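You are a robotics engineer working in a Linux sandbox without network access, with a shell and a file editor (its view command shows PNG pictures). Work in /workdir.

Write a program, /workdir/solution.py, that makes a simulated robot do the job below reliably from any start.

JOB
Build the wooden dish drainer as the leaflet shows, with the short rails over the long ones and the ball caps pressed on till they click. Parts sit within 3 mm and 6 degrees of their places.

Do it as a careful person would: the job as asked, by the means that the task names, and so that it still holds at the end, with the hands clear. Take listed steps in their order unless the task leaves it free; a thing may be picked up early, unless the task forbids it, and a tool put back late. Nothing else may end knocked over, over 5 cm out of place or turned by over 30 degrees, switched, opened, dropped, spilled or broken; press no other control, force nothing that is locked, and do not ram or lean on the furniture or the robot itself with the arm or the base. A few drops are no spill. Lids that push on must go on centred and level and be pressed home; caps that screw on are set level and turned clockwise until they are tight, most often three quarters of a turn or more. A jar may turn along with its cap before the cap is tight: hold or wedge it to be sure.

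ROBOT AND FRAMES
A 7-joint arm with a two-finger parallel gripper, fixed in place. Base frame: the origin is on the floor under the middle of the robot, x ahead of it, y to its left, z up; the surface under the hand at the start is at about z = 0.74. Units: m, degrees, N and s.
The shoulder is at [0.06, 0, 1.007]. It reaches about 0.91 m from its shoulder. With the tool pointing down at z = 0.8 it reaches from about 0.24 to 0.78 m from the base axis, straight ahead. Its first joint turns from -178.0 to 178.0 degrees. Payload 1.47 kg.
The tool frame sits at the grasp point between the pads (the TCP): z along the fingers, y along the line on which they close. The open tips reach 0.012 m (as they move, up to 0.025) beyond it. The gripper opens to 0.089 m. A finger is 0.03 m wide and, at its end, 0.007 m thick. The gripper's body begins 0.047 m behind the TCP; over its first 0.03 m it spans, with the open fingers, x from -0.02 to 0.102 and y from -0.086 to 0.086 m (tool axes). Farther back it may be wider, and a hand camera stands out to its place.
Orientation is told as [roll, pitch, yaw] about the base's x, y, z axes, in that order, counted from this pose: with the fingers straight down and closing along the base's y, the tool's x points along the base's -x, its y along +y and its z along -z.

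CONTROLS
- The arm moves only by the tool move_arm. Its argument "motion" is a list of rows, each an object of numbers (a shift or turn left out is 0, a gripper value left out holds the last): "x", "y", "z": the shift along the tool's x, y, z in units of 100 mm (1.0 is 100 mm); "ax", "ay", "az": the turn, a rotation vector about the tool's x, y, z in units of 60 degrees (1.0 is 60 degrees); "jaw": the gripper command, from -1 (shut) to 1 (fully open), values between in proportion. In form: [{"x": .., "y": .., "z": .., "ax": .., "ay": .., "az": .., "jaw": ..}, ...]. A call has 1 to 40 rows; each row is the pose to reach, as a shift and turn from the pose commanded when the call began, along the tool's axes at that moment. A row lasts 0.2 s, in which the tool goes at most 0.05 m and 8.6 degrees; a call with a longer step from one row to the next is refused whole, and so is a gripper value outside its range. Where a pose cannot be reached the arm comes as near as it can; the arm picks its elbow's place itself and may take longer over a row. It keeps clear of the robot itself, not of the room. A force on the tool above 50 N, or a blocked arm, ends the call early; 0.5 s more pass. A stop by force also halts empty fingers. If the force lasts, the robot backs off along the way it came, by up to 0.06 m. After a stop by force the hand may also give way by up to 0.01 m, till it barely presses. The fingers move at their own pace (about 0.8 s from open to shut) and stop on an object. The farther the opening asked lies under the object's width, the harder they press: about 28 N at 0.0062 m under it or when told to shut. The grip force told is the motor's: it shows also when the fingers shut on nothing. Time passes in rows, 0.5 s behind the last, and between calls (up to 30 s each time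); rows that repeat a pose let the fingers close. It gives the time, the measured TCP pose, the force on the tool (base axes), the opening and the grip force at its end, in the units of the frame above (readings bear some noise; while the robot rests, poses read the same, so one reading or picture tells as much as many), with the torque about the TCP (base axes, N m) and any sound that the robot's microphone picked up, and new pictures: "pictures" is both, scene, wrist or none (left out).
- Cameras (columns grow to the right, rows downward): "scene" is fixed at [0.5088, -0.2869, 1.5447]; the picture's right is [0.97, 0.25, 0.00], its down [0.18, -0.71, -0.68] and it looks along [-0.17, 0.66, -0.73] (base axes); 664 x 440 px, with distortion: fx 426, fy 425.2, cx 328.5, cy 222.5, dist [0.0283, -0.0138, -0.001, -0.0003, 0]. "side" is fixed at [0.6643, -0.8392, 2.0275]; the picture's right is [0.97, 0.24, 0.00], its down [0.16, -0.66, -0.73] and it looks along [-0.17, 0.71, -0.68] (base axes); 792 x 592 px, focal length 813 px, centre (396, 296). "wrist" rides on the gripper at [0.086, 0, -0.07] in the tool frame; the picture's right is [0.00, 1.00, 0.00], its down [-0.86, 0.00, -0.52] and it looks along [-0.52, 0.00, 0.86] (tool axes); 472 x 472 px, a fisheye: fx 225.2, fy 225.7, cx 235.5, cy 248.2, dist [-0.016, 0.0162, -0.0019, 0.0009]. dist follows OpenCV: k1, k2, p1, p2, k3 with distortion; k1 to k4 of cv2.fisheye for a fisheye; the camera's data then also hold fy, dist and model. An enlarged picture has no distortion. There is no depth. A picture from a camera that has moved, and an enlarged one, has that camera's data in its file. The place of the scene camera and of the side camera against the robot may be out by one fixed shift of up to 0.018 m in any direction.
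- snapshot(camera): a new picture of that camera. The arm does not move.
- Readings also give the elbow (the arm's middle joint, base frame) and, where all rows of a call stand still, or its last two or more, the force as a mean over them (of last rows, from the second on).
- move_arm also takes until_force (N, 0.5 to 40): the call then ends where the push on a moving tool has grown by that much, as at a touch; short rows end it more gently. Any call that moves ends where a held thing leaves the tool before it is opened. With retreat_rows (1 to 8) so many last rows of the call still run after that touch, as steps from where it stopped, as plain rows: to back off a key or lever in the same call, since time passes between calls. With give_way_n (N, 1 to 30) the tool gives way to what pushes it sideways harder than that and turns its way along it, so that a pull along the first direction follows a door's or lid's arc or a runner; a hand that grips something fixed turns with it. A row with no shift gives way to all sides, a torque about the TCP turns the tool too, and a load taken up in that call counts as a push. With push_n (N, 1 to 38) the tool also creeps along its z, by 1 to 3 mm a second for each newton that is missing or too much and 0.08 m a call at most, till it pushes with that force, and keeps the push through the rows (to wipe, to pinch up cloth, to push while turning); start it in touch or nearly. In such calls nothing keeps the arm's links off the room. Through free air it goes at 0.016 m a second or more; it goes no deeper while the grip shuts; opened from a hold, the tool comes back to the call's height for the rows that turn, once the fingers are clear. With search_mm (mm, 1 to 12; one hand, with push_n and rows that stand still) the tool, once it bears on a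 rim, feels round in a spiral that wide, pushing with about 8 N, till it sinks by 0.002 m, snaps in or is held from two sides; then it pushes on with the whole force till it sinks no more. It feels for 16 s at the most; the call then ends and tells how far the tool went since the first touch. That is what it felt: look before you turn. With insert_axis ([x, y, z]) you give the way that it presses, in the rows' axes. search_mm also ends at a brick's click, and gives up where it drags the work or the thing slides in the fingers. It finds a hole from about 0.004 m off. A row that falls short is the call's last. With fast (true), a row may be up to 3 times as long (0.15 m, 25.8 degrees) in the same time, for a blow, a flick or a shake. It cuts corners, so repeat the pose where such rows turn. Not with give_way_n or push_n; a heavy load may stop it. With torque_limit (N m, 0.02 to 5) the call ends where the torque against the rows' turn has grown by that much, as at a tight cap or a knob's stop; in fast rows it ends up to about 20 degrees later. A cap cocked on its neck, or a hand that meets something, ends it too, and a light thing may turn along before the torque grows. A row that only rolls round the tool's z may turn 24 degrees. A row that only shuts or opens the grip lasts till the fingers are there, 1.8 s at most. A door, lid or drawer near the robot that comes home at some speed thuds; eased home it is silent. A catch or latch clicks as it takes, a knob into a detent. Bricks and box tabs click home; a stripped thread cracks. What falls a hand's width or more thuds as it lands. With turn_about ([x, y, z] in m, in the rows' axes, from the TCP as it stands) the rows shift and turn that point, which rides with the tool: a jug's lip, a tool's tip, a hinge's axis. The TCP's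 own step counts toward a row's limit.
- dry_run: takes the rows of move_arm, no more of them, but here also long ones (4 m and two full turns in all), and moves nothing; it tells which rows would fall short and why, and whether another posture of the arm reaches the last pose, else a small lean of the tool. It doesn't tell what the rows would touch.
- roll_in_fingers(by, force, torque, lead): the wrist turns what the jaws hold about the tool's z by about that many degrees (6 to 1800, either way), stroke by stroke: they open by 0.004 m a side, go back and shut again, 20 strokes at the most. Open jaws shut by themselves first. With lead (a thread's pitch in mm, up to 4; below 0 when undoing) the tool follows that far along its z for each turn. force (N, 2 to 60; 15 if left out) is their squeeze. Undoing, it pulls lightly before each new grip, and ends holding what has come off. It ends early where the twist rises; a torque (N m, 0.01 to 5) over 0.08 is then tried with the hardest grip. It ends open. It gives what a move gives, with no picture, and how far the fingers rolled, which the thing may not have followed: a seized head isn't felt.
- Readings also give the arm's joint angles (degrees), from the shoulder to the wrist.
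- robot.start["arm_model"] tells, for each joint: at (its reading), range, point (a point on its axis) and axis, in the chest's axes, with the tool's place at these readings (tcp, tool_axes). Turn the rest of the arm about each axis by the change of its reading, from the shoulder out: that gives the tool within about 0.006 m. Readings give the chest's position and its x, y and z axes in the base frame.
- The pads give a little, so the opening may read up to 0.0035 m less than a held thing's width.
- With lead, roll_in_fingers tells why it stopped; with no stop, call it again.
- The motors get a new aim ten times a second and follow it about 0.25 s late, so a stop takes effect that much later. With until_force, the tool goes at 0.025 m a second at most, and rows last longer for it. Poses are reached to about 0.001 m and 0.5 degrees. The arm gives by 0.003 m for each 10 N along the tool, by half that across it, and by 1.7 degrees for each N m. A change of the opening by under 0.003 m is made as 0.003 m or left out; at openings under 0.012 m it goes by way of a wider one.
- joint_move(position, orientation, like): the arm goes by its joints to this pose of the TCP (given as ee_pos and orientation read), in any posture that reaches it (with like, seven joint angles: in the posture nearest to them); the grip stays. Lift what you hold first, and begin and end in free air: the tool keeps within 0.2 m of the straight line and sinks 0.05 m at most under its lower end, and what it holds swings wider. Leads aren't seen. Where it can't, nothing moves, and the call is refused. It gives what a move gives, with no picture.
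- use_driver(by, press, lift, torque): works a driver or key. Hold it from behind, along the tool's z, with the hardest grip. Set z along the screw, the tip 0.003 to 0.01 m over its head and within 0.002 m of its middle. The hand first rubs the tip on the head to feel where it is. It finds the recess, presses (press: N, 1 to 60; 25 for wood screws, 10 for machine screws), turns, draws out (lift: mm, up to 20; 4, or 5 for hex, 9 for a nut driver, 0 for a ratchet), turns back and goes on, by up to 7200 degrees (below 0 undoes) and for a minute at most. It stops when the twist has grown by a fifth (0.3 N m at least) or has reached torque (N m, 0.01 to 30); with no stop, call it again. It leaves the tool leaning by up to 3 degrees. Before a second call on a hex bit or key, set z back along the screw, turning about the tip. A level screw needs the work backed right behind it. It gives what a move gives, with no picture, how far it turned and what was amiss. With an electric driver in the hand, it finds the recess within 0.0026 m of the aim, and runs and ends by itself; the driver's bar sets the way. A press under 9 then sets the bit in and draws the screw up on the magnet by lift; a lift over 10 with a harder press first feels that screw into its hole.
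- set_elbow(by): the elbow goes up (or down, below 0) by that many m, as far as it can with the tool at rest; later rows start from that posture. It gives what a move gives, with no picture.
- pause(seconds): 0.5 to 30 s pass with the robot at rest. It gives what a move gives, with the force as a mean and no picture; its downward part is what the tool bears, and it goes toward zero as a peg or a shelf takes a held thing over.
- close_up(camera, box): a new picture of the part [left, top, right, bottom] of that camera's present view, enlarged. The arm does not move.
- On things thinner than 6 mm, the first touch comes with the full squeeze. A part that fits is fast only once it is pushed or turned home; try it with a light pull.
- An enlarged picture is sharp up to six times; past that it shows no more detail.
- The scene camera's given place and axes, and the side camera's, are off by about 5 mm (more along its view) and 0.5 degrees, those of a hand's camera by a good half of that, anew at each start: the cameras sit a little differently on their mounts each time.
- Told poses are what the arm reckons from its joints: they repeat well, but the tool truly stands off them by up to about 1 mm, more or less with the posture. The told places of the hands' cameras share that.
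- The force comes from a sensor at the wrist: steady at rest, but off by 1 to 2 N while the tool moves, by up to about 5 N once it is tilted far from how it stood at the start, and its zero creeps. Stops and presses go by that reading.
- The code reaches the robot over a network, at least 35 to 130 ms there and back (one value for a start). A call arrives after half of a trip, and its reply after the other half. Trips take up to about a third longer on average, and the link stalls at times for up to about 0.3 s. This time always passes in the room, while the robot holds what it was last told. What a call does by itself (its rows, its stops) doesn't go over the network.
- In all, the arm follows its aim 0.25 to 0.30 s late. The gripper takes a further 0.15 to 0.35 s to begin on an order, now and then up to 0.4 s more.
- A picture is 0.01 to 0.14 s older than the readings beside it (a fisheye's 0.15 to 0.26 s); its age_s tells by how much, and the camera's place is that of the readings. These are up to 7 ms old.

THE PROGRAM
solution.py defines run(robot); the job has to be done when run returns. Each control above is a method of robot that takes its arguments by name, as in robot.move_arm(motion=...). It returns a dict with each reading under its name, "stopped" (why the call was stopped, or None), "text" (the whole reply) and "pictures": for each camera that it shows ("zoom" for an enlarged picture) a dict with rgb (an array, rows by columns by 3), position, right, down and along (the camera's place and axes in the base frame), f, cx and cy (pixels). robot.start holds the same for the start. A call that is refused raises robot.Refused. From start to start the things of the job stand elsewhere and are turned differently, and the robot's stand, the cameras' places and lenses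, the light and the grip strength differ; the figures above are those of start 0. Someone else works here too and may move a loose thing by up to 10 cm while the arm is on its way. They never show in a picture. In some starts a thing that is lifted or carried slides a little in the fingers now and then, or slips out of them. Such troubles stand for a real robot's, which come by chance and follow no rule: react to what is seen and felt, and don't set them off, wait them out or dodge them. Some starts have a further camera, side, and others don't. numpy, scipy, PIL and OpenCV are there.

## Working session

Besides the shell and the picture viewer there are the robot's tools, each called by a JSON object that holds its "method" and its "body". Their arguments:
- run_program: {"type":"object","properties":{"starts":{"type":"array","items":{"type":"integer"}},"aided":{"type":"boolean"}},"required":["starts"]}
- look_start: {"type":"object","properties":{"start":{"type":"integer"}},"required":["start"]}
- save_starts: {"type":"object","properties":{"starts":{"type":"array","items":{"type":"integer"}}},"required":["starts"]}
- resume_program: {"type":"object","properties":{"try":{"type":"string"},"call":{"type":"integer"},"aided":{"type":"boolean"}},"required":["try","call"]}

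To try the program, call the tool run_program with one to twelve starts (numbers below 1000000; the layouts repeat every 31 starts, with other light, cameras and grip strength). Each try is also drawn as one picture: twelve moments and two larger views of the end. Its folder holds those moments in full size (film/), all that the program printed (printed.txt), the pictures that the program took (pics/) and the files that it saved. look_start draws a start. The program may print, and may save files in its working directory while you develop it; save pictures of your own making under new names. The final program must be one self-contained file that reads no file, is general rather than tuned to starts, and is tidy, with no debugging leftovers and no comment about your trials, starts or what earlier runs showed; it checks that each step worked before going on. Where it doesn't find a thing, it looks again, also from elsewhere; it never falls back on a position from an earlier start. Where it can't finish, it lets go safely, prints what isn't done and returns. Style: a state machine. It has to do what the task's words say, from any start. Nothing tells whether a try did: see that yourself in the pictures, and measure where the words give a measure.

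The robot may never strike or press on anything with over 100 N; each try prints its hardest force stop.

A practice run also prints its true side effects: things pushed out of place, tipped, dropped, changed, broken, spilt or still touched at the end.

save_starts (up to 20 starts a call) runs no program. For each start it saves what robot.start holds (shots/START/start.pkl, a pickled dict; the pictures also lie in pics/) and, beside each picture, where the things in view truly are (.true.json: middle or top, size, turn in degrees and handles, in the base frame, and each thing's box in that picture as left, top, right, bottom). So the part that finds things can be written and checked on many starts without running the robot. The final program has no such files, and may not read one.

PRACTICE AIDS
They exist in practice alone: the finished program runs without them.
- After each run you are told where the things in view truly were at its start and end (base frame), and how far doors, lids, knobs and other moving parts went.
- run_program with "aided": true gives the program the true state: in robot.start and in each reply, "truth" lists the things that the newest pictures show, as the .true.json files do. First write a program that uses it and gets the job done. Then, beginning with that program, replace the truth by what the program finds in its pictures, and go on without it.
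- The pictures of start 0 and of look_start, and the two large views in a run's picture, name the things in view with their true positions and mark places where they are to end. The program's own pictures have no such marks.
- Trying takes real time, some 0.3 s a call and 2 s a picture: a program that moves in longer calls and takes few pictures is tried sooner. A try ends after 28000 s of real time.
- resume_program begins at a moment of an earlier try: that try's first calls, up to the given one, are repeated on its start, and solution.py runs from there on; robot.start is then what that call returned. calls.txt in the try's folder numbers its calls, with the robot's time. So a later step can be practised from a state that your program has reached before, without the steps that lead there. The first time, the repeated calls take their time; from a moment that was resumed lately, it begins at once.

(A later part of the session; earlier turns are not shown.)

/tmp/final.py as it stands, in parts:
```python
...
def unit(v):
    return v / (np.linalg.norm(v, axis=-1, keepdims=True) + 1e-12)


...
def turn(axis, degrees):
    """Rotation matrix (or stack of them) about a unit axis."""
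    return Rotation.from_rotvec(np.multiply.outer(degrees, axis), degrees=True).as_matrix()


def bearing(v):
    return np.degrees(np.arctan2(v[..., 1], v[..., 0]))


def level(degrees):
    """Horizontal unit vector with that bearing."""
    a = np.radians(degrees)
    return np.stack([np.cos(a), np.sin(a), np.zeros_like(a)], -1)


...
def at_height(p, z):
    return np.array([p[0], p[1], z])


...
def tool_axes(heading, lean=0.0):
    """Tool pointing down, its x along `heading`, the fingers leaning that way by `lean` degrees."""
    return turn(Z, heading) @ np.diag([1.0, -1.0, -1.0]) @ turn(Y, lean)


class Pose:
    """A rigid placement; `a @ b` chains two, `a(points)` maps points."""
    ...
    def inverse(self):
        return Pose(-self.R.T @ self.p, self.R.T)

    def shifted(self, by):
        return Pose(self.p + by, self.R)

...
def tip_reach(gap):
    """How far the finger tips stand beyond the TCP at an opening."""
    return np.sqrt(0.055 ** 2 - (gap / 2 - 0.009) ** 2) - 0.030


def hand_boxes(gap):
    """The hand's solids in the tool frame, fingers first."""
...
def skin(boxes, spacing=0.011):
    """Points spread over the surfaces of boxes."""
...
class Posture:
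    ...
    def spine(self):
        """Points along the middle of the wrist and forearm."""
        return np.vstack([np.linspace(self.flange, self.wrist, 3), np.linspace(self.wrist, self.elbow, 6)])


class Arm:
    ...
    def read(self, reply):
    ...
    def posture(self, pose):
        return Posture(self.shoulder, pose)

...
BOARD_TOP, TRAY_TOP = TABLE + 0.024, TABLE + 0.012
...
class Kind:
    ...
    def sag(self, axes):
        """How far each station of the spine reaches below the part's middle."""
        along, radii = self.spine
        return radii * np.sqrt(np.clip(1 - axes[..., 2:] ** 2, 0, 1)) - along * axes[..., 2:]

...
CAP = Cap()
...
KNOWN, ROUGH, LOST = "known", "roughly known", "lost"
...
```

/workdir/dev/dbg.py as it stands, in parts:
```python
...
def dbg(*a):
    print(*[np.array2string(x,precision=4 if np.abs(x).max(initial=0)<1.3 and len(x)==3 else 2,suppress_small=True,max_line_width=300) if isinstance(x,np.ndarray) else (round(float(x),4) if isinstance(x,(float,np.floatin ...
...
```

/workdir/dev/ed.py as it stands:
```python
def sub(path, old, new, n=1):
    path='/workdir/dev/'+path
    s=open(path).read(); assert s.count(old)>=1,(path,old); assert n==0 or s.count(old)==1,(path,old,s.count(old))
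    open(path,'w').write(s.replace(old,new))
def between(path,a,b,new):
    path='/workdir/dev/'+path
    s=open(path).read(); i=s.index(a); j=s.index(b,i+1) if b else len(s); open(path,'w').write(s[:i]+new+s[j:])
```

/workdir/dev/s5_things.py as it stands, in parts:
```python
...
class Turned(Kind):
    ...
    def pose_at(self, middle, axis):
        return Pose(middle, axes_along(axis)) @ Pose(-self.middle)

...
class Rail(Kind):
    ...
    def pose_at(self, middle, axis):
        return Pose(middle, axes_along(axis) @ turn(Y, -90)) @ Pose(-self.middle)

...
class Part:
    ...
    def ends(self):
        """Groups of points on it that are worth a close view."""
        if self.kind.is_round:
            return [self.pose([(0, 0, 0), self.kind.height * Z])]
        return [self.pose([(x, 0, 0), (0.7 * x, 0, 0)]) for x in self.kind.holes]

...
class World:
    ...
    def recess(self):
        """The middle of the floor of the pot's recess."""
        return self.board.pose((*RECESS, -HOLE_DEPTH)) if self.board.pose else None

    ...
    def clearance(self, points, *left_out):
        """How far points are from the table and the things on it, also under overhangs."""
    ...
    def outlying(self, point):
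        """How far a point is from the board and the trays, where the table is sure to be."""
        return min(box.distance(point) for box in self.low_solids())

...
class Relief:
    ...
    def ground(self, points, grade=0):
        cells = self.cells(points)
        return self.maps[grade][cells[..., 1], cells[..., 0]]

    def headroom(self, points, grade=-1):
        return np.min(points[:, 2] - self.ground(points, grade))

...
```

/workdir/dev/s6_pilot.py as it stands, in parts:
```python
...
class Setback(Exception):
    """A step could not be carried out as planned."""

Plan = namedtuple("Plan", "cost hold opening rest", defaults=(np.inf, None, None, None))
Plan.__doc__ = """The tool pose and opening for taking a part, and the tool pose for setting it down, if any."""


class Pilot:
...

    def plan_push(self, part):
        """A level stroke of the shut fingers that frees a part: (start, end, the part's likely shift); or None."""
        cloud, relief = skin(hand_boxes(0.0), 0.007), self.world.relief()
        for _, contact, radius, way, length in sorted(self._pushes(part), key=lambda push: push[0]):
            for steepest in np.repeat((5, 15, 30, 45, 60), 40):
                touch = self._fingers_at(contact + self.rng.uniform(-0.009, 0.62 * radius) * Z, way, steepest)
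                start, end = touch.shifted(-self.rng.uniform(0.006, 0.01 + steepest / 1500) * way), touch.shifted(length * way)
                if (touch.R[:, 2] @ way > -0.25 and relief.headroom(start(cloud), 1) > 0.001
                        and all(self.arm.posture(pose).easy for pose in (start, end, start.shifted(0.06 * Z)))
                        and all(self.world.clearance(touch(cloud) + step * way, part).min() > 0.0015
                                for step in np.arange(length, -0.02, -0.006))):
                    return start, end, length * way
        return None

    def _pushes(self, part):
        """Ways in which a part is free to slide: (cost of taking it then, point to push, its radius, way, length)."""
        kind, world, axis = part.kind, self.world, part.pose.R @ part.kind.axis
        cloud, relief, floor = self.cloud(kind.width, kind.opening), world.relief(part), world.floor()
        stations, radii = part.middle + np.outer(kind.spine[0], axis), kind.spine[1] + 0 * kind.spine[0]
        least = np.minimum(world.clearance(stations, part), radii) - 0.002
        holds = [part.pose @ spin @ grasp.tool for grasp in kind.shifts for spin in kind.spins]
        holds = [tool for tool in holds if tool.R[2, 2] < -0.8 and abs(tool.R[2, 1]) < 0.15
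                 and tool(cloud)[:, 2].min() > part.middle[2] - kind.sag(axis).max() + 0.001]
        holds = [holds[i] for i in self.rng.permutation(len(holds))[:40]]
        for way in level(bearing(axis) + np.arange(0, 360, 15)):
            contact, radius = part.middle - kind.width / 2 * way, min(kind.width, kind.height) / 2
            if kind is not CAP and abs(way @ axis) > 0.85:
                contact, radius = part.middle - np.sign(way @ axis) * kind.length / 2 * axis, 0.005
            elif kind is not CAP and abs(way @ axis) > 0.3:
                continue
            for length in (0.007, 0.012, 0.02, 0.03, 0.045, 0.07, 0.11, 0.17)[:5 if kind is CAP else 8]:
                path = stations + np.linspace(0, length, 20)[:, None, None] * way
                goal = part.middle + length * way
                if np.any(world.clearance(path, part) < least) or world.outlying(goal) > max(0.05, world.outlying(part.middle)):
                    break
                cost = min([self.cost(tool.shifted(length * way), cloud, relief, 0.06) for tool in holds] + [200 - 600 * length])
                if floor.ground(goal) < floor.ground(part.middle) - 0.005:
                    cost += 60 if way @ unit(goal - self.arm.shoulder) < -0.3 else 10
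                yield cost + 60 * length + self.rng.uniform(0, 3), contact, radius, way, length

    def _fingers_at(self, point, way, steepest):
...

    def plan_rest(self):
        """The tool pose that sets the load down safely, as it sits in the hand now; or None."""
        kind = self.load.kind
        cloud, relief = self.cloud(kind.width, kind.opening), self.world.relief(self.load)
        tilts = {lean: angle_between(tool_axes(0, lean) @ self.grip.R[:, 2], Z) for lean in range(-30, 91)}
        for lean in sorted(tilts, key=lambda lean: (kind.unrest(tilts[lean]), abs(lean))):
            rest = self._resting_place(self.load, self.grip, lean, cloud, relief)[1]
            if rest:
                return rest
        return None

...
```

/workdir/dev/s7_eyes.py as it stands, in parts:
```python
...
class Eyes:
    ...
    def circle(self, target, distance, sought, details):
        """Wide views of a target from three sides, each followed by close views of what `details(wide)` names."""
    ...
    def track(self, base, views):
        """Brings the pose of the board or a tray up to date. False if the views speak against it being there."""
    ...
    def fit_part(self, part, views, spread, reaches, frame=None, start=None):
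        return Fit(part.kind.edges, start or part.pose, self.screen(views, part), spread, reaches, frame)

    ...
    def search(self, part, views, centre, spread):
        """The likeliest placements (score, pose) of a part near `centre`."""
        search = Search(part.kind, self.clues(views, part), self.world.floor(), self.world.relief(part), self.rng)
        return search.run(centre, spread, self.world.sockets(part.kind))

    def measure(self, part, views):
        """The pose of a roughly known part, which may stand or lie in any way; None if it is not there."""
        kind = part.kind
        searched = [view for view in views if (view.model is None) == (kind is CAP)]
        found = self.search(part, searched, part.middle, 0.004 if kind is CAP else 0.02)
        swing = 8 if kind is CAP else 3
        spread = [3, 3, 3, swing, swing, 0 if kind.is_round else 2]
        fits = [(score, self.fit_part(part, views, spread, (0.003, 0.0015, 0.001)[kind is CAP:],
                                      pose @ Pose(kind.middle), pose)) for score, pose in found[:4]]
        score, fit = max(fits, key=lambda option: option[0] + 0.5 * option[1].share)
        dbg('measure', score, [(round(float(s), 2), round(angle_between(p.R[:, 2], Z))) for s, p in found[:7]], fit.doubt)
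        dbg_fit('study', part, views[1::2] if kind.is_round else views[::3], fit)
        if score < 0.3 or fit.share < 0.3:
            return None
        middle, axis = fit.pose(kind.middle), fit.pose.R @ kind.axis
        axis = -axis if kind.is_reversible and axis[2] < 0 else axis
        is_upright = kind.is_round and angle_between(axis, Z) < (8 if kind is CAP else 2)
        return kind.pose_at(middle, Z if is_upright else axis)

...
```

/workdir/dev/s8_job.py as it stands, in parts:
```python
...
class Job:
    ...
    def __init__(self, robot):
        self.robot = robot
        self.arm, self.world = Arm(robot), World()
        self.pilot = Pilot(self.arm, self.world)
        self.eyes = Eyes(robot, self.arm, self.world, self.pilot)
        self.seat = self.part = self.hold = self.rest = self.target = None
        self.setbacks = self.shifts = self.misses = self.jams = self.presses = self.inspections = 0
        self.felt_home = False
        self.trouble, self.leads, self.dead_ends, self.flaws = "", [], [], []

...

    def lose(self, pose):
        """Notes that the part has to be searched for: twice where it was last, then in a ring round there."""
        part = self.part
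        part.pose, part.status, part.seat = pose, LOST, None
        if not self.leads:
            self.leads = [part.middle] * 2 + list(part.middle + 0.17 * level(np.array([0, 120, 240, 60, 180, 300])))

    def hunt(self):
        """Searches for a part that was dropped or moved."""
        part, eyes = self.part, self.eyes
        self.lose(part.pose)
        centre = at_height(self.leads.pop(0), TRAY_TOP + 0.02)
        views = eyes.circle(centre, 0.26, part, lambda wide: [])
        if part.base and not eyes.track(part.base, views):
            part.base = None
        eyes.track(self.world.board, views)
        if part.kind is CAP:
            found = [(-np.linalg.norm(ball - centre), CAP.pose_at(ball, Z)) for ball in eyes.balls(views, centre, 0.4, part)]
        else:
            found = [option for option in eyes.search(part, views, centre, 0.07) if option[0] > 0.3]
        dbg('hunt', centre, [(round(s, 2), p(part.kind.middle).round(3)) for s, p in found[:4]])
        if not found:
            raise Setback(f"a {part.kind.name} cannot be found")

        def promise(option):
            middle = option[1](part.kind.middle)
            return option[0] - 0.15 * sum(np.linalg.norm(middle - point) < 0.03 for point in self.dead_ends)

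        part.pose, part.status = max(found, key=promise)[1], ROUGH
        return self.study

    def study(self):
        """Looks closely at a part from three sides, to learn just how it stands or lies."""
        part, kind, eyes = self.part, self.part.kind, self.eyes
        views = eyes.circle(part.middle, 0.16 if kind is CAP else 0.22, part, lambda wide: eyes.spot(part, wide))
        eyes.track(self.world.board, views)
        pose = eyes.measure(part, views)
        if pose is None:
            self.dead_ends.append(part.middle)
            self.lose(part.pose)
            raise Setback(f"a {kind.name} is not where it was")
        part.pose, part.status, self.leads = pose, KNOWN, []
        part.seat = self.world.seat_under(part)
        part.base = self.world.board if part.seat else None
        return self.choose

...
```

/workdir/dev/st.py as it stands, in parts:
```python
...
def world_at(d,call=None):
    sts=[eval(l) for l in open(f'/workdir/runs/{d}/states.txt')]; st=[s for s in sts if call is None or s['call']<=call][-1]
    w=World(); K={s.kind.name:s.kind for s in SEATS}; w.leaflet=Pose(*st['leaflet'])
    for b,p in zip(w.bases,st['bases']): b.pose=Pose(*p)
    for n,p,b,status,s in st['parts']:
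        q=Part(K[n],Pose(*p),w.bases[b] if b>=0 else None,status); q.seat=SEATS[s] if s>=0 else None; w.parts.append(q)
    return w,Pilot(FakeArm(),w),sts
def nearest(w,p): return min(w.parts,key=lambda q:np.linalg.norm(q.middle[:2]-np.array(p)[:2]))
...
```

```bash
cd /workdir && cat dev/st.py dev/t13.py dev/t14.py dev/dbg.py dev/e9.py dev/ed.py dev/resume.py dev/build.sh dev/final.sh dev/sum.sh; nproc; ls runs | tail -20
```

```text
exec(open('/workdir/dev/fits.py').read())
import time,types
class FakeArm(Arm):
    def __init__(s): s.shoulder=np.array([.06,0,1.007]); s.gap=FULL_GAP
def world_at(d,call=None):
    sts=[eval(l) for l in open(f'/workdir/runs/{d}/states.txt')]; st=[s for s in sts if call is None or s['call']<=call][-1]
    w=World(); K={s.kind.name:s.kind for s in SEATS}; w.leaflet=Pose(*st['leaflet'])
    for b,p in zip(w.bases,st['bases']): b.pose=Pose(*p)
    for n,p,b,status,s in st['parts']:
        q=Part(K[n],Pose(*p),w.bases[b] if b>=0 else None,status); q.seat=SEATS[s] if s>=0 else None; w.parts.append(q)
    return w,Pilot(FakeArm(),w),sts
def nearest(w,p): return min(w.parts,key=lambda q:np.linalg.norm(q.middle[:2]-np.array(p)[:2]))
def tryplan(w,pl,part):
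    seat=[s for s in w.empty_seats() if s.kind is part.kind][0]; t=time.time()
    plan=pl.plan(part,w.board.pose@seat.pose); r=f'plan {plan.cost:.0f} op {plan.opening} {time.time()-t:.0f}s'; t=time.time()
    if plan.hold is None:
        s=pl.plan_push(part); r+=f' push {None if s is None else ((s[2]*1000).round(),pl.arm.polar(s[0]).round(2))} {time.time()-t:.0f}s'
    return r
exec(open('/workdir/dev/st.py').read())
np.set_printoptions(suppress=True)
for d,p in (('018_start72',(.67,.078)),('018_start65',(.743,.42)),('018_start71',(.373,.431))):
    w,pl,sts=world_at(d); part=nearest(w,p); print(d,[s['call'] for s in sts][-9:],part.kind.name,part.middle.round(4),(w.board.pose.inverse()(part.middle)*1000).round(),tryplan(w,pl,part))
    s=pl.plan_push(part); print('   push',s and ((s[2]*1000).round(),pl.arm.polar(s[0]).round(2)))
exec(open('/workdir/dev/st.py').read())
np.set_printoptions(suppress=True)
w,pl,sts=world_at('018_start71'); part=nearest(w,(.373,.431))
cloud,relief=pl.cloud(.026,.031),w.relief(part); pose=CAP.pose_at(part.middle,Z)
res=[]
for g in CAP.shifts[-13:]:
    for sp in CAP.spins:
        t=pose@sp@g.tool; P=t(cloud); h=P[:,2]-relief.ground(P,0); i=h.argmin(); res.append((h[i],cloud[i],np.linalg.norm((P[i]-w.recess())[:2]),P[i,2],relief.ground(P[i],0)))
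for r in sorted(res,key=lambda r:-r[0])[:5]: print(np.round(r[0]*1000,1),(r[1]*1000).round(1),np.round(r[2:],4))
print(CAP.middle,CAP.width,part.middle)
res=[]
for g in CAP.shifts[-13:]:
    for sp in CAP.spins:
        t=pose@sp@g.tool; P=t(cloud); low=P[:,2]<.7648; res.append((np.linalg.norm((P[low]-w.recess())[:,:2],axis=1).max(),np.linalg.norm((t.p-w.recess())[:2]),low.sum(),relief.grade(P)))
print(np.round(sorted(res)[:5],4)); m=relief.maps[0]; c=relief.cells(w.recess()); print(((m[c[1]-17:c[1]+18,c[0]-17:c[0]+18]<.76).sum(1)))


# ---- development only
import pickle, time, traceback, os
LOG=[]; TRUTH=[[]]; ALLT=[]
_F=open('debug.txt','w')
def dbg(*a):
    print(*[np.array2string(x,precision=4 if np.abs(x).max(initial=0)<1.3 and len(x)==3 else 2,suppress_small=True,max_line_width=300) if isinstance(x,np.ndarray) else (round(float(x),4) if isinstance(x,(float,np.floating)) else x) for x in a],file=_F,flush=True)
_N=[0]; _DUMP=open('fits.pkl','wb')
def dbg_truth(name,p):
    ts=[t for t in TRUTH[0] if name.split()[-1] in t['name']]
    if not ts: return ''
    t=min(ts,key=lambda t:np.linalg.norm(np.array(t['centre'])-p))
    return f"TRUE-est {np.round((np.array(t['centre'])-p)*1000,1)} tilt {t['tilt']} yaw {t['yaw']}"
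def dbg_fit(tag,part,views,fit):
    dbg(tag,part.kind.name,fit.pose.p,fit.change,fit.support,fit.share)
    ims=[]
    for v in views[-4:]:
        im=np.ascontiguousarray(v.rgb[...,::-1].astype(np.uint8))
        if im.shape[:2]!=(472,472): continue
        e=place_edges(part.kind.edges(fit.pose.inverse()(v.eye)),fit.pose); hid=v.hidden(e[:,:3])
        for u,h in zip(v.project(e[:,:3]),hid):
            if np.all(np.abs(u)<2000): cv2.circle(im,(int(u[0]*16),int(u[1]*16)),14,(255,0,0) if h else (0,0,255),-1,cv2.LINE_AA,4)
        ims.append(im)
    _N[0]+=1; dbg('   pic',_N[0],'tilt',round(float(angle_between(fit.pose.R[:,2],Z)),1),dbg_truth(part.kind.name,fit.pose(part.kind.middle)))
    if ims:
        im=np.hstack(ims); cv2.putText(im,str(_N[0]),(4,20),0,.7,(0,255,255),2); cv2.imwrite(f'f{_N[0]:03d}.jpg',im)
    B=lambda bs:[(b.pose.p,b.pose.R,b.half) for b in bs]
    pickle.dump(dict(n=_N[0],kind=part.kind.name,prior=(part.pose.p,part.pose.R),fit=(fit.pose.p,fit.pose.R),truth=TRUTH[0],tool=_TOOL[0],
        views=[dict(pic=PICS.get(id(v.dist) if 0 else v.told.p.tobytes()+v.centre.tobytes()),pose=(v.pose.p,v.pose.R),screens=B(v.screens)) for v in views]),_DUMP); _DUMP.flush()
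PICS={}; _CALL=[0]; _TOOL=[None]
_run=run
class _Spy:
    def __init__(s,r): s._r=r; s.start=r.start; s.Refused=r.Refused
    def __getattr__(s,name):
        f=getattr(s._r,name)
        def g(**k):
            r=f(**k); _CALL[0]+=1
            if r.get('truth'): TRUTH[0]=r['truth']; ALLT.append(r['truth'])
            if 'ee_pos' in r: _TOOL[0]=(r['ee_pos'],r['orientation'])
            for c,p in (r.get('pictures') or {}).items():
                PICS[np.array(p['position'],float).tobytes()+np.array([p['cx'],p['cy']]).tobytes()]=f'{_CALL[0]:03d}_{c}'
            t=r.get('text','')
            snd=r.get('heard')
            if snd or (r.get('stopped') and 'as was asked' not in r['stopped']): dbg('   !! call',_CALL[0],name,r.get('stopped'),snd)
            return r
        return g
def run(robot):
    robot.start.setdefault('arm_model',{'point':[0,[.06,0,0]]})
    try: _run(_Spy(robot))
    except Exception as e:
        dbg('CRASH',traceback.format_exc()); print('crash',repr(e)[:100])
    dbg('cpu',time.process_time(),'calls',_CALL[0])
_choose=Job.choose
def _dump_choose(self):
    w=self.world; P=lambda p:(p.p.tolist(),p.R.tolist())
    st=dict(call=_CALL[0],fix=self.eyes.fix.tolist(),leaflet=P(w.leaflet),bases=[P(b.pose) for b in w.bases],
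        parts=[(p.kind.name,P(p.pose),w.bases.index(p.base) if p.base else -1,p.status,SEATS.index(p.seat) if p.seat else -1) for p in w.parts])
    open('states.txt','a').write(repr(st)+'\n'); dbg('   state at call',_CALL[0],'seated',sum(p.seat is not None for p in w.parts))
    return _choose(self)
_dump_choose.__name__='choose'; Job.choose=_dump_choose
def restore(self,st):
    w=self.world; K={s.kind.name:s.kind for s in SEATS}; self.eyes.fix=np.array(st['fix']); w.leaflet=Pose(*st['leaflet'])
    for b,p in zip(w.bases,st['bases']): b.pose=Pose(*p)
    w.board.pose=Pose.flat(*w.board.pose.p[:2],BOARD_TOP,w.board.pose.yaw)
    w.parts=[]
    for n,p,b,status,s in st['parts']:
        q=Part(K[n],Pose(*p),w.bases[b] if b>=0 else None,status); q.seat=SEATS[s] if s>=0 else None; w.parts.append(q)
        if q.seat: q.pose=w.board.pose@q.seat.pose

# ---- development only: drops injected in mid-carry
import random
_RATE={'peg':.3,'post':.35,'long rail':.4,'short rail':.4,'ball cap':.5,'cutlery pot':.5}
if os.environ.get('RATE'): _RATE=eval(os.environ['RATE'])
_carry=Job.carry
def _drop_carry(self):
    if not hasattr(self,'_rnd'):
        self._rnd=random.Random(int(self.robot.start['pictures']['wrist']['rgb'].sum())); self._done=[]
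    if self.seat in self._done: return _carry(self)
    self._done.append(self.seat)
    if self._rnd.random()>_RATE[self.part.kind.name]: return _carry(self)
    arm=self.arm; run=arm.run
    def bad(poses,**k):
        arm.run=run
        n=self._rnd.randrange(2,max(3,len(poses)-2)); back=arm.aim.inverse(); rows=[]
        if n>34:
            st=run(poses[:n-30]); poses=poses[n-30:]; n=30; back=arm.aim.inverse()
        for i,pose in enumerate(poses[:n+2]):
            step=back@pose; v=np.r_[step.p*10,Rotation.from_matrix(step.R).as_rotvec(degrees=True)/60]
            rows.append(dict(zip(("x","y","z","ax","ay","az"),v.tolist()),jaw=arm.jaw if i<n-2 else float(2*(self.part.kind.width+.007)/FULL_GAP-1)))
        arm.read(self.robot.move_arm(motion=rows)); arm.aim=arm.pose if arm.reply['stopped'] else poses[len(rows)-1]
        arm.wait(.5); arm.grip(0)
        dbg('INJECT',self.part.kind.name,SEATS.index(self.seat),n,len(poses),'call',_CALL[0])
        return 'injected drop'
    arm.run=bad
    try: return _carry(self)
    finally: arm.run=run
_drop_carry.__name__='carry'; Job.carry=_drop_carry
def sub(path, old, new, n=1):
    path='/workdir/dev/'+path
    s=open(path).read(); assert s.count(old)>=1,(path,old); assert n==0 or s.count(old)==1,(path,old,s.count(old))
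    open(path,'w').write(s.replace(old,new))
def between(path,a,b,new):
    path='/workdir/dev/'+path
    s=open(path).read(); i=s.index(a); j=s.index(b,i+1) if b else len(s); open(path,'w').write(s[:i]+new+s[j:])
#!/usr/bin/env python3
# usage: dev/resume.py run_dir:call [run_dir:call ...] -> writes dev/r_state.py (state chosen by nearest board/tool pose)
import sys
S=[]
for a in sys.argv[1:]:
    d,c=a.split(':'); sts=[eval(l) for l in open(f'/workdir/runs/{d}/states.txt')]; st=[s for s in sts if s['call']==int(c)][-1]; S.append(st)
open('/workdir/dev/r_state.py','w').write(f'''
_STATES={S!r}
_init=Job.__init__
def _resumed(self,robot):
    r=robot.move_arm(motion=[dict(x=0.0)],pictures='wrist'); r['arm_model']={{'point':[0,[.06,0,0]]}}; robot.start=r; _CALL[0]=0
    _init(self,robot); self.arm.set_gap(self.arm.gap)
    b=[t for t in r['truth'] if 'board' in t['name']]
    st=min(_STATES,key=lambda s:np.linalg.norm(np.array(s['bases'][0][0][:2])-b[0]['centre'][:2])) if b else _STATES[0]
    restore(self,st); _CALL[0]=st['call']+1; self.find_board=self.choose
Job.__init__=_resumed
''')
#!/bin/bash
# usage: dev/build.sh [extra files...]  -> solution.py
cd /workdir; cat dev/s[0-9]*.py "$@" > solution.py; python3 -m py_compile solution.py && wc -l solution.py
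#!/bin/bash
cd /workdir; python3 dev/final.py "$@" && python3 -m py_compile ${1:-solution.py} && python3 -m pyflakes ${1:-solution.py} 2>&1 | head
#!/bin/bash
# usage: dev/sum.sh runprefix : troubles of each run
for d in /workdir/runs/$1*; do echo "## $(basename $d) $(grep -c 'CLICK True' $d/debug.txt) clicks; $(tail -1 $d/debug.txt); $(cat $d/printed.txt | tr '\n' ' ' | cut -c1-150)"
grep -E "SETBACK|CRASH|SLID|!!.*(tool|force|block)|SEARCH|^shift|CLICK False|INJECT" $d/debug.txt | grep -v "snap$" | sed -e 's/stopped in row \([0-9]*\): /stop\1 /' | cut -c1-${2:-140}
grep "^final" $d/debug.txt | awk '{s=0; for(i=1;i<=NF;i++) if ($i=="TRUE-est") s=i; if(!s) s=NF+1; if (m==""||$(s-1)<m) {m=$(s-1); n=$2" "$3}} END {print "   min final share",m,n}'
done
2
013_start10
013_start3
014_start1
014_start10
014_start3
014_start31
015_start10
016_start10
017_start33
017_start35
017_start36
017_start37
017_start38
017_start39
018_start62
018_start63
018_start65
018_start71
018_start72
018_start73
```

```bash
cd /workdir && dev/build.sh dev/dbg.py && cd /tmp && time python3 /workdir/dev/t14.py; cat /workdir/dev/fits.py | head -30
```

```text
2098 solution.py
-8.9 [16.  13.  24.9] [0.0344 0.7551 0.764 ]
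-8.9 [  5.3 -20.5  24.9] [0.0307 0.7551 0.764 ]
-8.9 [16.  20.5 24.9] [0.031  0.7551 0.764 ]
-8.9 [16.  13.  24.9] [0.0328 0.7551 0.764 ]
-8.9 [ 16.  -20.5  24.9] [0.0358 0.7551 0.764 ]
[0.      0.      0.01265] 0.026 [0.37088249 0.42984186 0.75810882]
[[ 0.0286  0.0006 32.      0.    ]
 [ 0.0286  0.0006 32.      0.    ]
 [ 0.0293  0.0013 32.      0.    ]
 [ 0.0293  0.0013 32.      0.    ]
 [ 0.0293  0.0016 32.      0.    ]]
[ 0  0  0  9 14 17 20 22 24 25 26 27 28 29 30 30 30 30 30 30 30 30 29 28
 27 26 25 24 22 20 17 14  9  0  0]
exec(open('/workdir/dev/off.py').read())
def load_fits(d):
    out=[]; f=open(d+'/fits.pkl','rb'); tags={}
    lines=open(d+'/debug.txt').read().split('\n')
    for a,b in zip(lines,lines[1:]):
        if b.startswith('   pic'): tags[int(b.split()[1])]=a.split()[0]
    while True:
        try: e=pickle.load(f)
        except EOFError: break
        e['tag']=tags.get(e['n']); e['dir']=d; out.append(e)
    return out
def fit_views(e):
    vs=[]
    for s in e['views']:
        v=View(callpic(e['dir'],int(s['pic'].split('_')[0])),np.zeros(6)); v.pose=Pose(*s['pose']); v.screens=[Box(Pose(p,R),-h,h) for p,R,h in s['screens']]; vs.append(v)
    return vs
real	0m1.514s
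user	0m1.546s
sys	0m0.099s
```

```bash
cd /tmp && cat > /workdir/dev/t14.py <<'E'
exec(open('/workdir/dev/st.py').read())
np.set_printoptions(suppress=True)
w,pl,sts=world_at('018_start71'); part=nearest(w,(.373,.431))
cloud,relief=pl.cloud(.026,.031),w.relief(part); pose=CAP.pose_at(part.middle,Z)
res=[]
for g in CAP.shifts[-13:]:
    for sp in CAP.spins:
        t=pose@sp@g.tool; P=t(cloud); low=P[:,2]<.7648; h=P[:,2]-relief.ground(P,0); i=h.argmin()
        res.append((np.linalg.norm((P[low]-w.recess())[:,:2],axis=1).max(),h[i]*1000,*(cloud[i]*1000),*(w.board.pose.inverse()(P[i])*1000),relief.ground(P[i],0),w.clearance(P,part).min()*1000))
print(np.round(sorted(res)[:12],3))
print([(p.kind.name,bool(p.seat),p.status) for p in w.parts])
E
python3 /workdir/dev/t14.py
```

```text
[[  0.029 -22.891 -16.    -64.667 -27.146 134.293  22.79   43.109   0.83
   -4.037]
 [  0.029 -22.891 -16.     55.133 -27.146 128.008 -10.003  43.109   0.83
   -4.037]
 [  0.029 -22.891 -16.    -64.667 -27.146 127.885  38.624  43.109   0.83
   -4.037]
 [  0.029 -22.891 -16.     45.6   -27.146 121.386   1.946  43.109   0.83
   -4.037]
 [  0.029 -22.891 -16.    -64.667 -27.146 134.493  20.8    43.109   0.83
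   -4.037]
 [  0.029 -22.891 -16.     55.133 -27.146 128.208 -11.993  43.109   0.83
   -4.037]
 [  0.03  -22.891 -16.    -64.667 -27.146 136.383   5.836  43.109   0.83
   -4.037]
 [  0.03  -22.891 -16.     55.133 -27.146 121.825 -24.213  43.109   0.83
   -4.037]
 [  0.03  -22.891 -16.    -64.667 -27.146 134.093  24.78   43.109   0.83
   -4.037]
 [  0.03  -22.891 -16.     55.133 -27.146 127.808  -8.013  43.109   0.83
   -4.037]
 [  0.03  -38.651 -18.     41.5   -11.385 118.968  -3.247  27.349   0.83
   -4.037]
 [  0.03  -38.651  18.    -41.5   -11.385 118.968  -3.247  27.349   0.83
   -4.037]]
[('peg', True, 'known'), ('peg', True, 'known'), ('peg', True, 'known'), ('peg', True, 'known'), ('peg', True, 'known'), ('peg', True, 'known'), ('post', True, 'known'), ('post', True, 'known'), ('post', True, 'known'), ('post', True, 'known'), ('long rail', True, 'known'), ('short rail', True, 'known'), ('long rail', True, 'known'), ('short rail', True, 'known'), ('cutlery pot', False, 'roughly known'), ('ball cap', True, 'known'), ('ball cap', False, 'known'), ('ball cap', True, 'known')]
```

```bash
cd /workdir && cat > /tmp/edit1.py <<'E'
exec(open('/workdir/dev/ed.py').read())
between('s6_pilot.py','    def plan_push(self, part):','    def plan_rest(self):','''    def plan_push(self, part):
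        """A level stroke of the shut fingers that frees a part: (start, end, the part's likely shift); or None."""
        cloud, relief = skin(hand_boxes(0.0), 0.007), self.world.relief()
        for push in sorted(self._pushes(part), key=lambda push: push.cost):
            way = push.way
            for steepest in np.repeat((5, 15, 30, 45, 60), 100):
                touch = self._fingers_at(push.contact + self.rng.uniform(-0.009, push.rise) * Z, way, steepest)
                start = touch.shifted(-self.rng.uniform(0.006, 0.01 + steepest / 1500) * way)
                end = touch.shifted(push.length * way)
                if (touch.R[:, 2] @ way > -push.overhang and relief.headroom(start(cloud), 1) > 0.001
                        and all(self.arm.posture(pose).easy for pose in (start, end, start.shifted(0.06 * Z)))
                        and all(self.world.clearance(touch(cloud) + step * way, part).min() > 0.0015
                                for step in np.arange(push.length, -0.02, -0.006))):
                    return start, end, push.length * way
        return None

    def _pushes(self, part):
        """The pushes along which a part is free to slide."""
        kind, world, axis = part.kind, self.world, part.pose.R @ part.kind.axis
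        cloud, relief, floor = self.cloud(kind.width, kind.opening), world.relief(part), world.floor()
        stations = part.middle + np.outer(kind.spine[0], axis)
        least = np.minimum(world.clearance(stations, part), kind.spine[1]) - 0.002
        holds = [part.pose @ spin @ grasp.tool for grasp in kind.shifts for spin in kind.spins]
        holds = [tool for tool in holds if tool.R[2, 2] < -0.8 and abs(tool.R[2, 1]) < 0.15
                 and tool(cloud)[:, 2].min() > part.middle[2] - kind.sag(axis).max() + 0.001]
        holds = [holds[i] for i in self.rng.permutation(len(holds))[:40]]
        farthest = max(0.05, world.outlying(part.middle))
        for way in level(bearing(axis) + np.arange(0, 360, 15)):
            if kind is CAP or abs(way @ axis) < 0.3:
                touch = part.middle - kind.width / 2 * way, 0.31 * min(kind.width, kind.height), 0.25
            elif abs(way @ axis) > 0.85:
                touch = part.middle - np.sign(way @ axis) * kind.length / 2 * axis, 0.003, 0.8
            else:
                continue
            for length in (0.007, 0.012, 0.02, 0.03, 0.045, 0.07, 0.11, 0.17)[:5 if kind is CAP else 8]:
                path, goal = stations + np.linspace(0, length, 20)[:, None, None] * way, part.middle + length * way
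                if np.any(world.clearance(path, part) < least) or world.outlying(goal) > farthest:
                    break
                costs = [self.cost(tool.shifted(length * way), cloud, relief, 0.06) for tool in holds]
                cost = min(costs + [200 - 600 * length]) + 60 * length + self.rng.uniform(0, 3)
                if floor.ground(goal) < floor.ground(part.middle) - 0.005:
                    cost += 60 if way @ unit(goal - self.arm.shoulder) < -0.3 else 10
                yield Push(cost, way, length, *touch)

    def _fingers_at(self, point, way, steepest):
        """A random pose of the shut hand, leaning by up to `steepest`, whose leading tip edge lies across a point."""
        quarter = self.rng.integers(4)
        lean = turn(level(self.rng.uniform(0, 360)), self.rng.uniform(0, steepest))
        axes, ahead = lean @ tool_axes(bearing(way) + 90 * quarter), (X, Y, -X, -Y)[quarter]
        edge = (ahead + self.rng.uniform(-0.65, 0.65) * np.cross(Z, ahead)) * [0.015, 0.007, 0] + tip_reach(0.0) * Z
        return Pose(point - axes @ edge, axes)

''')
sub('s6_pilot.py','''Plan = namedtuple("Plan", "cost hold opening rest", defaults=(np.inf, None, None, None))
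Plan.__doc__ = """The tool pose and opening for taking a part, and the tool pose for setting it down, if any."""
''','''# The tool pose and opening for taking a part, and the tool pose for setting it down, if any.
Plan = namedtuple("Plan", "cost hold opening rest", defaults=(np.inf, None, None, None))

# The finger tips meet a part up to `rise` above `contact` and may lean over it by the sine `overhang`.
Push = namedtuple("Push", "cost way length contact rise overhang")
''')
sub('s8_job.py','''        self.trouble, self.leads, self.dead_ends, self.flaws = "", [], [], []''','''        self.last_seen, self.hunts = None, 0
        self.trouble, self.dead_ends, self.flaws = "", [], []''')
between('s8_job.py','    def lose(self, pose):','    def study(self):','''    def lose(self, pose):
        """Notes that the part has to be searched for."""
        part = self.part
        part.pose, part.status, part.seat = pose, LOST, None
        if self.last_seen is None:
            self.last_seen, self.hunts = at_height(part.middle, TRAY_TOP + 0.02), 0

    def hunt(self):
        """Searches for a part that was dropped or moved: where it was last seen, and by turns all round there."""
        part, eyes = self.part, self.eyes
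        centre = self.last_seen + 0.17 * level(137.0 * self.hunts) * (self.hunts > 1 and self.hunts % 4 != 1)
        self.hunts += 1
        views = eyes.circle(centre, 0.26, part, lambda wide: [])
        if part.base and not eyes.track(part.base, views):
            part.base = None
        eyes.track(self.world.board, views)
        found = eyes.candidates(part, views, centre)
        dbg('hunt', centre, [(round(s, 2), p(part.kind.middle).round(3)) for s, p in found[:4]])
        if not found:
            raise Setback(f"a {part.kind.name} cannot be found")

        def promise(option):
            middle = option[1](part.kind.middle)
            return option[0] - 0.15 * sum(np.linalg.norm(middle - point) < 0.03 for point in self.dead_ends)

        part.pose, part.status = max(found, key=promise)[1], ROUGH
        return self.study

''')
sub('s8_job.py','part.pose, part.status, self.leads = pose, KNOWN, []','part.pose, part.status, self.last_seen = pose, KNOWN, None')
sub('s7_eyes.py','''    def measure(self, part, views):''','''    def candidates(self, part, views, centre):
        """Places (promise, pose) where wide views seem to show a lost part."""
        kind = part.kind
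        if kind is CAP:
            balls = self.balls(views, centre, 0.4, part)
            return [(-np.linalg.norm(ball - centre), CAP.pose_at(ball, Z)) for ball in balls]
        spread = [3, 3, 3, 3, 3, 0 if kind.is_round else 2]
        return [(score + 0.3 * self.fit_part(part, views, spread, (0.003, 0.0015), start=pose).share, pose)
                for score, pose in self.search(part, views, centre, 0.07) if score > 0.3]

    def measure(self, part, views):''')
E
python3 /tmp/edit1.py && dev/build.sh dev/dbg.py && cd /tmp && time python3 /workdir/dev/t13.py
```

```text
2113 solution.py
018_start72 [140, 159, 178, 192, 207, 209, 219, 221, 230] post [0.6702 0.0787 0.7504] [ 39. 147. -14.] plan inf op None 1s push (array([ -2., -30.,   0.]), array([ 12.94,   0.64,   0.78,  13.41, -21.76,  74.1 ])) 2s
   push (array([ -2., -30.,   0.]), array([ 13.33,   0.65,   0.77,  -1.92, -13.57,  73.7 ]))
018_start65 [154, 168, 176, 184, 199, 201, 210, 212, 221] post [0.7432 0.4206 0.7501] [215. 167. -14.] plan inf op None 1s push None 3s
   push None
018_start71 [689, 699, 709, 722, 737, 739, 748, 750, 759] ball cap [0.3709 0.4298 0.7581] [71.  6. -6.] plan inf op None 12s push (array([  1., -20.,   0.]), array([  56.29,    0.56,    0.79,    0.09,   -1.89, -144.27])) 3s
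   push (array([12.,  0.,  0.]), array([ 57.59,   0.51,   0.79,   0.27,  -0.87, 124.43]))
real	0m32.498s
user	0m32.358s
sys	0m0.272s
```

```bash
cd /workdir && cat dev/cases.py dev/t10.py | head -70; cat dev/off.py | head -50
```

```text
exec(open('/workdir/dev/off.py').read())
KINDS={k.name:k for k in (PEG,POST,POT,LONG_RAIL,SHORT_RAIL)}
def load_cases(run='012'):
    out=[]
    for d in sorted(glob.glob(f'/workdir/runs/{run}_start*')):
        for c in pickle.load(open(d+'/cases.pkl','rb')): c['dir']=d; out.append(c)
    return out
def setup(c):
    w=World()
    for k in ('board','peg_tray','rail_tray'): getattr(w,k).pose=Pose(*c[k])
    w.leaflet=Pose(*c['leaflet'])
    w.parts=[Part(KINDS[n],Pose(*p)) for n,p in c['parts']]
    views=[]
    for n,p,R in c['tools']:
        for k in (n,n+1):
            v=View(callpic(c['dir'],k),c['fix']); v.hand=[b.moved(Pose(p,R)) for b in hand_boxes(FULL_GAP)]; v.load=[]
            v.screens=w.solids()+v.hand; views.append(v)
    return w,views
def true_lost(c,cases):
    prev=[t for o in cases if o['dir']==c['dir'] and o is not c and o['tools'][0][0]<c['tools'][0][0] for t in [o.get('t')] if t and o['kind']==c['kind']]
    known=[Pose(*p)(KINDS[n].middle) for n,p in c['parts'] if n==c['kind']]+[np.array(t['centre']) for t in prev]
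    ts={tuple(t['centre']):t for T in c['all'] for t in T if c['kind'].split()[-1 if 'rail' not in c['kind'] else 0] in t['name']}
    ts=[t for t in ts.values() if all(np.linalg.norm(np.array(t['centre'])-k)>.006 for k in known)]
    c['t']=ts[-1] if ts else None
    return c['t']
exec(open('/workdir/dev/cases.py').read()); exec(open('/workdir/dev/x_search.py').read())
import time
cs=load_cases(); ims=[]; rng=np.random.default_rng(0); which=int(sys.argv[1]); res=[]; mar=[]
for i,c in enumerate(cs):
    w,vs=setup(c); vs=vs[which::2]
    if len(vs)<3: print(i,'few views'); continue
    was=Pose(*c['was'])(KINDS[c['kind']].middle)
    T={}
    for t in [t for TT in c['all'][-7:] for t in TT]: T[tuple(t['centre'])]=t
    lost=[t for t in c['truth'] if 'board' not in t['name'] and all(np.linalg.norm(np.array(t['centre'])-p.middle)>.006 for p in w.parts)]
    clues=[Clues(v,w) for v in vs]
    relief=Relief(w.fixtures()); cv2.circle(relief.maps[0],relief.cells(w.board((*RECESS,0))).tolist(),15,TABLE+.006,-1)
    if i in (11,22,23,34,35,41,29,40): continue
    for kind in KINDS.values():
        ts=[t for t in lost if kind.name in t['name'] and np.linalg.norm((np.array(t['centre'])-was)[:2])<.13]
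        if not ts: continue
        t0=time.time(); m,a,s=search(kind,clues,relief,at_height(was,.77),.07,rng)
        d=np.array([[np.linalg.norm(np.array(t['centre'])-x) for t in lost if kind.name in t['name']] for x in m]).min(1)
        good=d<.008; far=np.array([min(np.linalg.norm(np.array(t['centre'])-x) for t in lost) for x in m])>.03
        k=np.argmax(good) if good.any() else -1
        print(i,kind.name.ljust(11),'tilts',[t['tilt'] for t in ts],'rank',k,'s',round(s[k],2) if k>=0 else '-','err',round(d[k]*1000,1),'top',round(s[0],2),round(d[0]*1000),'false',round(s[far][0],2) if far.any() else '-',round(time.time()-t0,1))
        res.append(k); mar.append((s[k] if k>=0 else 0)-(s[far][0] if far.any() else s[-1]))
        if k!=0:
            row=[]
            for cl in clues:
                im=cl.view.rgb[...,::-1].astype(np.uint8).copy(); im[cl.known>0]=im[cl.known>0]*.6+np.array([80,0,0])
                p,_=(rod_outline if kind.is_round else rail_outline)(kind,m[:1],a[:1],cl.view.eye); im=draw(cl.view,p[0],scale=1,im=im)
                im=draw(cl.view,np.array([t['centre'] for t in ts]),scale=1,im=im,col=(0,255,0)); cv2.putText(im,f'{i} {kind.name}',(3,15),0,.5,(0,255,255)); row.append(im)
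            ims.append(np.hstack(row))
print(np.mean(np.array(res)==0),np.mean(np.array(res)>=0),len(res),np.percentile(mar,[10,25,50]).round(2),sys.argv[1:])
pickle.dump(ims,open('v/fails.pkl','wb'))
import pickle,sys,glob
sys.path.insert(0,'/workdir')
from mont import mont
for f in sorted(glob.glob('/workdir/dev/s[0-9]*.py')): exec(compile(open(f).read(),f,'exec'))
dbg=lambda *a:None
dbg_fit=dbg
def rect(v,pose,xr,yr,res,grid=0.02):
    u,w=np.meshgrid(np.arange(*xr,res),np.arange(yr[1],yr[0],-res))
    im=np.nan_to_num(v.sample(pose(np.stack([u,w,0*u],-1))))[...,::-1].astype(np.uint8).copy()
    if grid:
        ov=im.copy()
        for g in np.arange(np.ceil(xr[0]/grid)*grid,xr[1],grid):
            k=int(round((g-xr[0])/res)); cv2.line(ov,(k,0),(k,9999),(255,128,0),1); cv2.putText(im,f'{g*1000:.0f}',(k,10),0,.33,(0,255,255)); cv2.putText(ov,f'{g*1000:.0f}',(k,10),0,.33,(0,255,255))
        for g in np.arange(np.ceil(yr[0]/grid)*grid,yr[1],grid):
            k=int(round((yr[1]-g)/res)); cv2.line(ov,(0,k),(9999,k),(255,128,0),1); cv2.putText(im,f'{g*1000:.0f}',(0,k),0,.33,(0,255,255)); cv2.putText(ov,f'{g*1000:.0f}',(0,k),0,.33,(0,255,255))
        im=cv2.addWeighted(im,.65,ov,.35,0)
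    return im
def truth(r,name): return [t for t in r['truth'] if name in t['name']]
def draw(v,edges,pose=None,scale=2,col=(0,0,255),im=None):
    if im is None: im=cv2.resize(v.rgb[...,::-1].astype(np.uint8),None,fx=scale,fy=scale,interpolation=cv2.INTER_CUBIC)
    P=edges[:,:3] if pose is None else pose(edges[:,:3])
    for u in (v.project(P)+.5)*scale-.5:
        if np.all(np.abs(u)<5000): cv2.circle(im,(int(u[0]*16),int(u[1]*16)),16,col,-1,cv2.LINE_AA,4)
    return im
import json
def loadpic(path):
    j=json.load(open(path+'.json')); j['rgb']=cv2.imread(path+'.png')[...,::-1]; return j
import os,functools
@functools.lru_cache(None)
def picmap(d):
    calls=[int(l.split()[0]) for l in open(d+'/calls.txt') if 'snapshot' in l or 'close_up' in l]
    files=sorted((f[:-4] for f in os.listdir(d+'/pics') if f.endswith('.png') and not f.startswith('000')),key=lambda f:int(f.split('_')[0]))
    return dict(zip(calls,files))
def callpic(d,n): return loadpic(d+'/pics/'+picmap(d)[n])
```

```bash
cd /workdir && cat > /tmp/edit2.py <<'E'
exec(open('/workdir/dev/ed.py').read())
sub('s6_pilot.py','''        cloud, relief, floor = self.cloud(kind.width, kind.opening), world.relief(part), world.floor()
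        stations''','''        cloud, relief, floor = self.cloud(kind.width + 0.005), world.relief(part), world.floor()
        stations''')
sub('s6_pilot.py','''        holds = [part.pose @ spin @ grasp.tool for grasp in kind.shifts for spin in kind.spins]
        holds = [tool for tool in holds if tool.R[2, 2] < -0.8 and abs(tool.R[2, 1]) < 0.15
''','''        pose = CAP.pose_at(part.middle, Z) if kind is CAP else part.pose
        holds = [pose @ spin @ grasp.tool for grasp in kind.shifts for spin in kind.spins]
        holds = [tool for tool in holds if tool.R[2, 2] < (-0.999 if kind is CAP else -0.7) and abs(tool.R[2, 1]) < 0.15
''')
sub('s6_pilot.py','self.rng.permutation(len(holds))[:40]','self.rng.permutation(len(holds))[:100]')
E
python3 /tmp/edit2.py; cat > dev/t14.py <<'E'
exec(open('/workdir/dev/st.py').read())
np.set_printoptions(suppress=True)
w,pl,sts=world_at('018_start65'); part=nearest(w,(.743,.42))
print(part.pose.p,part.pose.R[:,2],w.leaflet.inverse()(part.ends()[0]),w.leaflet.p,w.leaflet.yaw,bearing(part.middle-pl.arm.shoulder))
for p in sorted(pl._pushes(part),key=lambda p:p.cost): print(round(p.cost),p.way.round(2),p.length,p.contact.round(3),p.overhang)
E
cd /tmp; python3 /workdir/dev/t14.py; ls /workdir/runs/018_start65/ | tail -22; grep -n "state at call 199" -B12 -A12 /workdir/runs/018_start65/debug.txt | cut -c1-170
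```

```text
[0.7849832  0.44107615 0.74978345] [-0.89752184 -0.44091699  0.00683788] [[ 0.23042748  0.05977749  0.00978345]
 [ 0.20984056 -0.03091305  0.01041937]] [0.5936318  0.58269119 0.74      ] -51.04742785028403 31.614371164522314
7 [ 0.19 -0.98  0.  ] 0.045 [0.741 0.43  0.75 ] 0.25
7 [-0.75 -0.66  0.  ] 0.07 [0.785 0.441 0.75 ] 0.8
7 [-0.56 -0.83  0.  ] 0.045 [0.785 0.441 0.75 ] 0.8
11 [-0.56 -0.83  0.  ] 0.07 [0.785 0.441 0.75 ] 0.8
12 [-0.56 -0.83  0.  ] 0.03 [0.785 0.441 0.75 ] 0.8
12 [-0.75 -0.66  0.  ] 0.045 [0.785 0.441 0.75 ] 0.8
17 [-0.75 -0.66  0.  ] 0.11 [0.785 0.441 0.75 ] 0.8
80 [ 0.19 -0.98  0.  ] 0.03 [0.741 0.43  0.75 ] 0.25
111 [-0.75 -0.66  0.  ] 0.17 [0.785 0.441 0.75 ] 0.8
187 [-0.75 -0.66  0.  ] 0.03 [0.785 0.441 0.75 ] 0.8
190 [-0.75 -0.66  0.  ] 0.02 [0.785 0.441 0.75 ] 0.8
191 [-0.56 -0.83  0.  ] 0.02 [0.785 0.441 0.75 ] 0.8
191 [ 0.19 -0.98  0.  ] 0.02 [0.741 0.43  0.75 ] 0.25
195 [ 0.19 -0.98  0.  ] 0.012 [0.741 0.43  0.75 ] 0.25
196 [-0.75 -0.66  0.  ] 0.012 [0.785 0.441 0.75 ] 0.8
196 [-0.56 -0.83  0.  ] 0.012 [0.785 0.441 0.75 ] 0.8
197 [-0.75 -0.66  0.  ] 0.007 [0.785 0.441 0.75 ] 0.8
198 [-0.56 -0.83  0.  ] 0.007 [0.785 0.441 0.75 ] 0.8
198 [-0.9  -0.44  0.  ] 0.007 [0.785 0.441 0.75 ] 0.8
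199 [ 0.19 -0.98  0.  ] 0.007 [0.741 0.43  0.75 ] 0.25
f011.jpg
f012.jpg
f013.jpg
f014.jpg
f015.jpg
f016.jpg
f017.jpg
f018.jpg
f019.jpg
f020.jpg
f021.jpg
f022.jpg
f023.jpg
f024.jpg
f025.jpg
film
film.png
fits.pkl
pics
printed.txt
solution.py
states.txt
188-SETBACK Setback('a post cannot be found') 
189-== recover post 337.2 [27.5 43.3  3.6 64.3 -2.5 58.  -0.5]
190-== choose post 349.3 [27.5 43.3  3.6 64.3 -2.6 58.  -0.5]
191-   state at call 184 seated 7
192-== hunt post 349.3 [27.5 43.3  3.6 64.3 -2.6 58.  -0.5]
193-hunt [0.8533 0.3506 0.772 ] [(np.float64(0.32), array([0.743, 0.421, 0.752])), (np.float64(0.3), array([0.743, 0.421, 0.752]))]
194-== study post 360.4 [  13.4   50.9   21.9   50.2  -26.4   74.4 -126.6]
195-board [-0.0928  0.2764  0.    ] -0.0064 232 0.8
196-measure 0.3568 [(0.36, 87), (0.33, 83), (0.32, 83), (0.3, 83), (0.3, 100), (0.3, 118), (0.28, 96)] [0.08 0.03 0.04 0.07 0.13 0.  ]
197-study post [0.7852 0.441  0.7493] [ 0.81  0.56 -0.27 -0.02  2.76  0.  ] 232 0.4496
198-   pic 23 tilt 90.0 TRUE-est [-0.4 -0.6  0.7] tilt 90 yaw -64.0
199-== choose post 380.8 [ -3.4  38.8  30.7  97.4   8.9  35.  -68.5]
200:   state at call 199 seated 7
201-== approach post 380.8 [ -3.4  38.8  30.7  97.4   8.9  35.  -68.5]
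202-shift inf inf
203-SETBACK Setback('a post lies where the hand cannot take it') 
204-== recover post 380.8 [ -3.4  38.8  30.7  97.4   8.9  35.  -68.5]
205-== choose post 392.7 [ -3.3  38.8  30.6  97.4   8.9  34.9 -68.5]
206-   state at call 201 seated 7
207-== study post 392.7 [ -3.3  38.8  30.6  97.4   8.9  34.9 -68.5]
208-board [ 0.1759 -0.0905  0.    ] 0.0261 327 0.8034
209-measure 0.361 [(0.36, 92), (0.32, 94), (0.31, 83), (0.28, 102), (0.28, 123), (0.28, 88), (0.28, 90)] [0.12 0.03 0.04 0.06 0.17 0.  ]
210-study post [0.7853 0.4408 0.75  ] [ 0.73  1.19 -0.3   1.01 -1.71  0.  ] 245 0.4422
211-   pic 24 tilt 90.7 TRUE-est [-0.6 -0.3  0.6] tilt 90 yaw -64.0
212-== choose post 401.7 [  3.1  44.5  29.8  86.1   8.9  36.2 -63.7]
```

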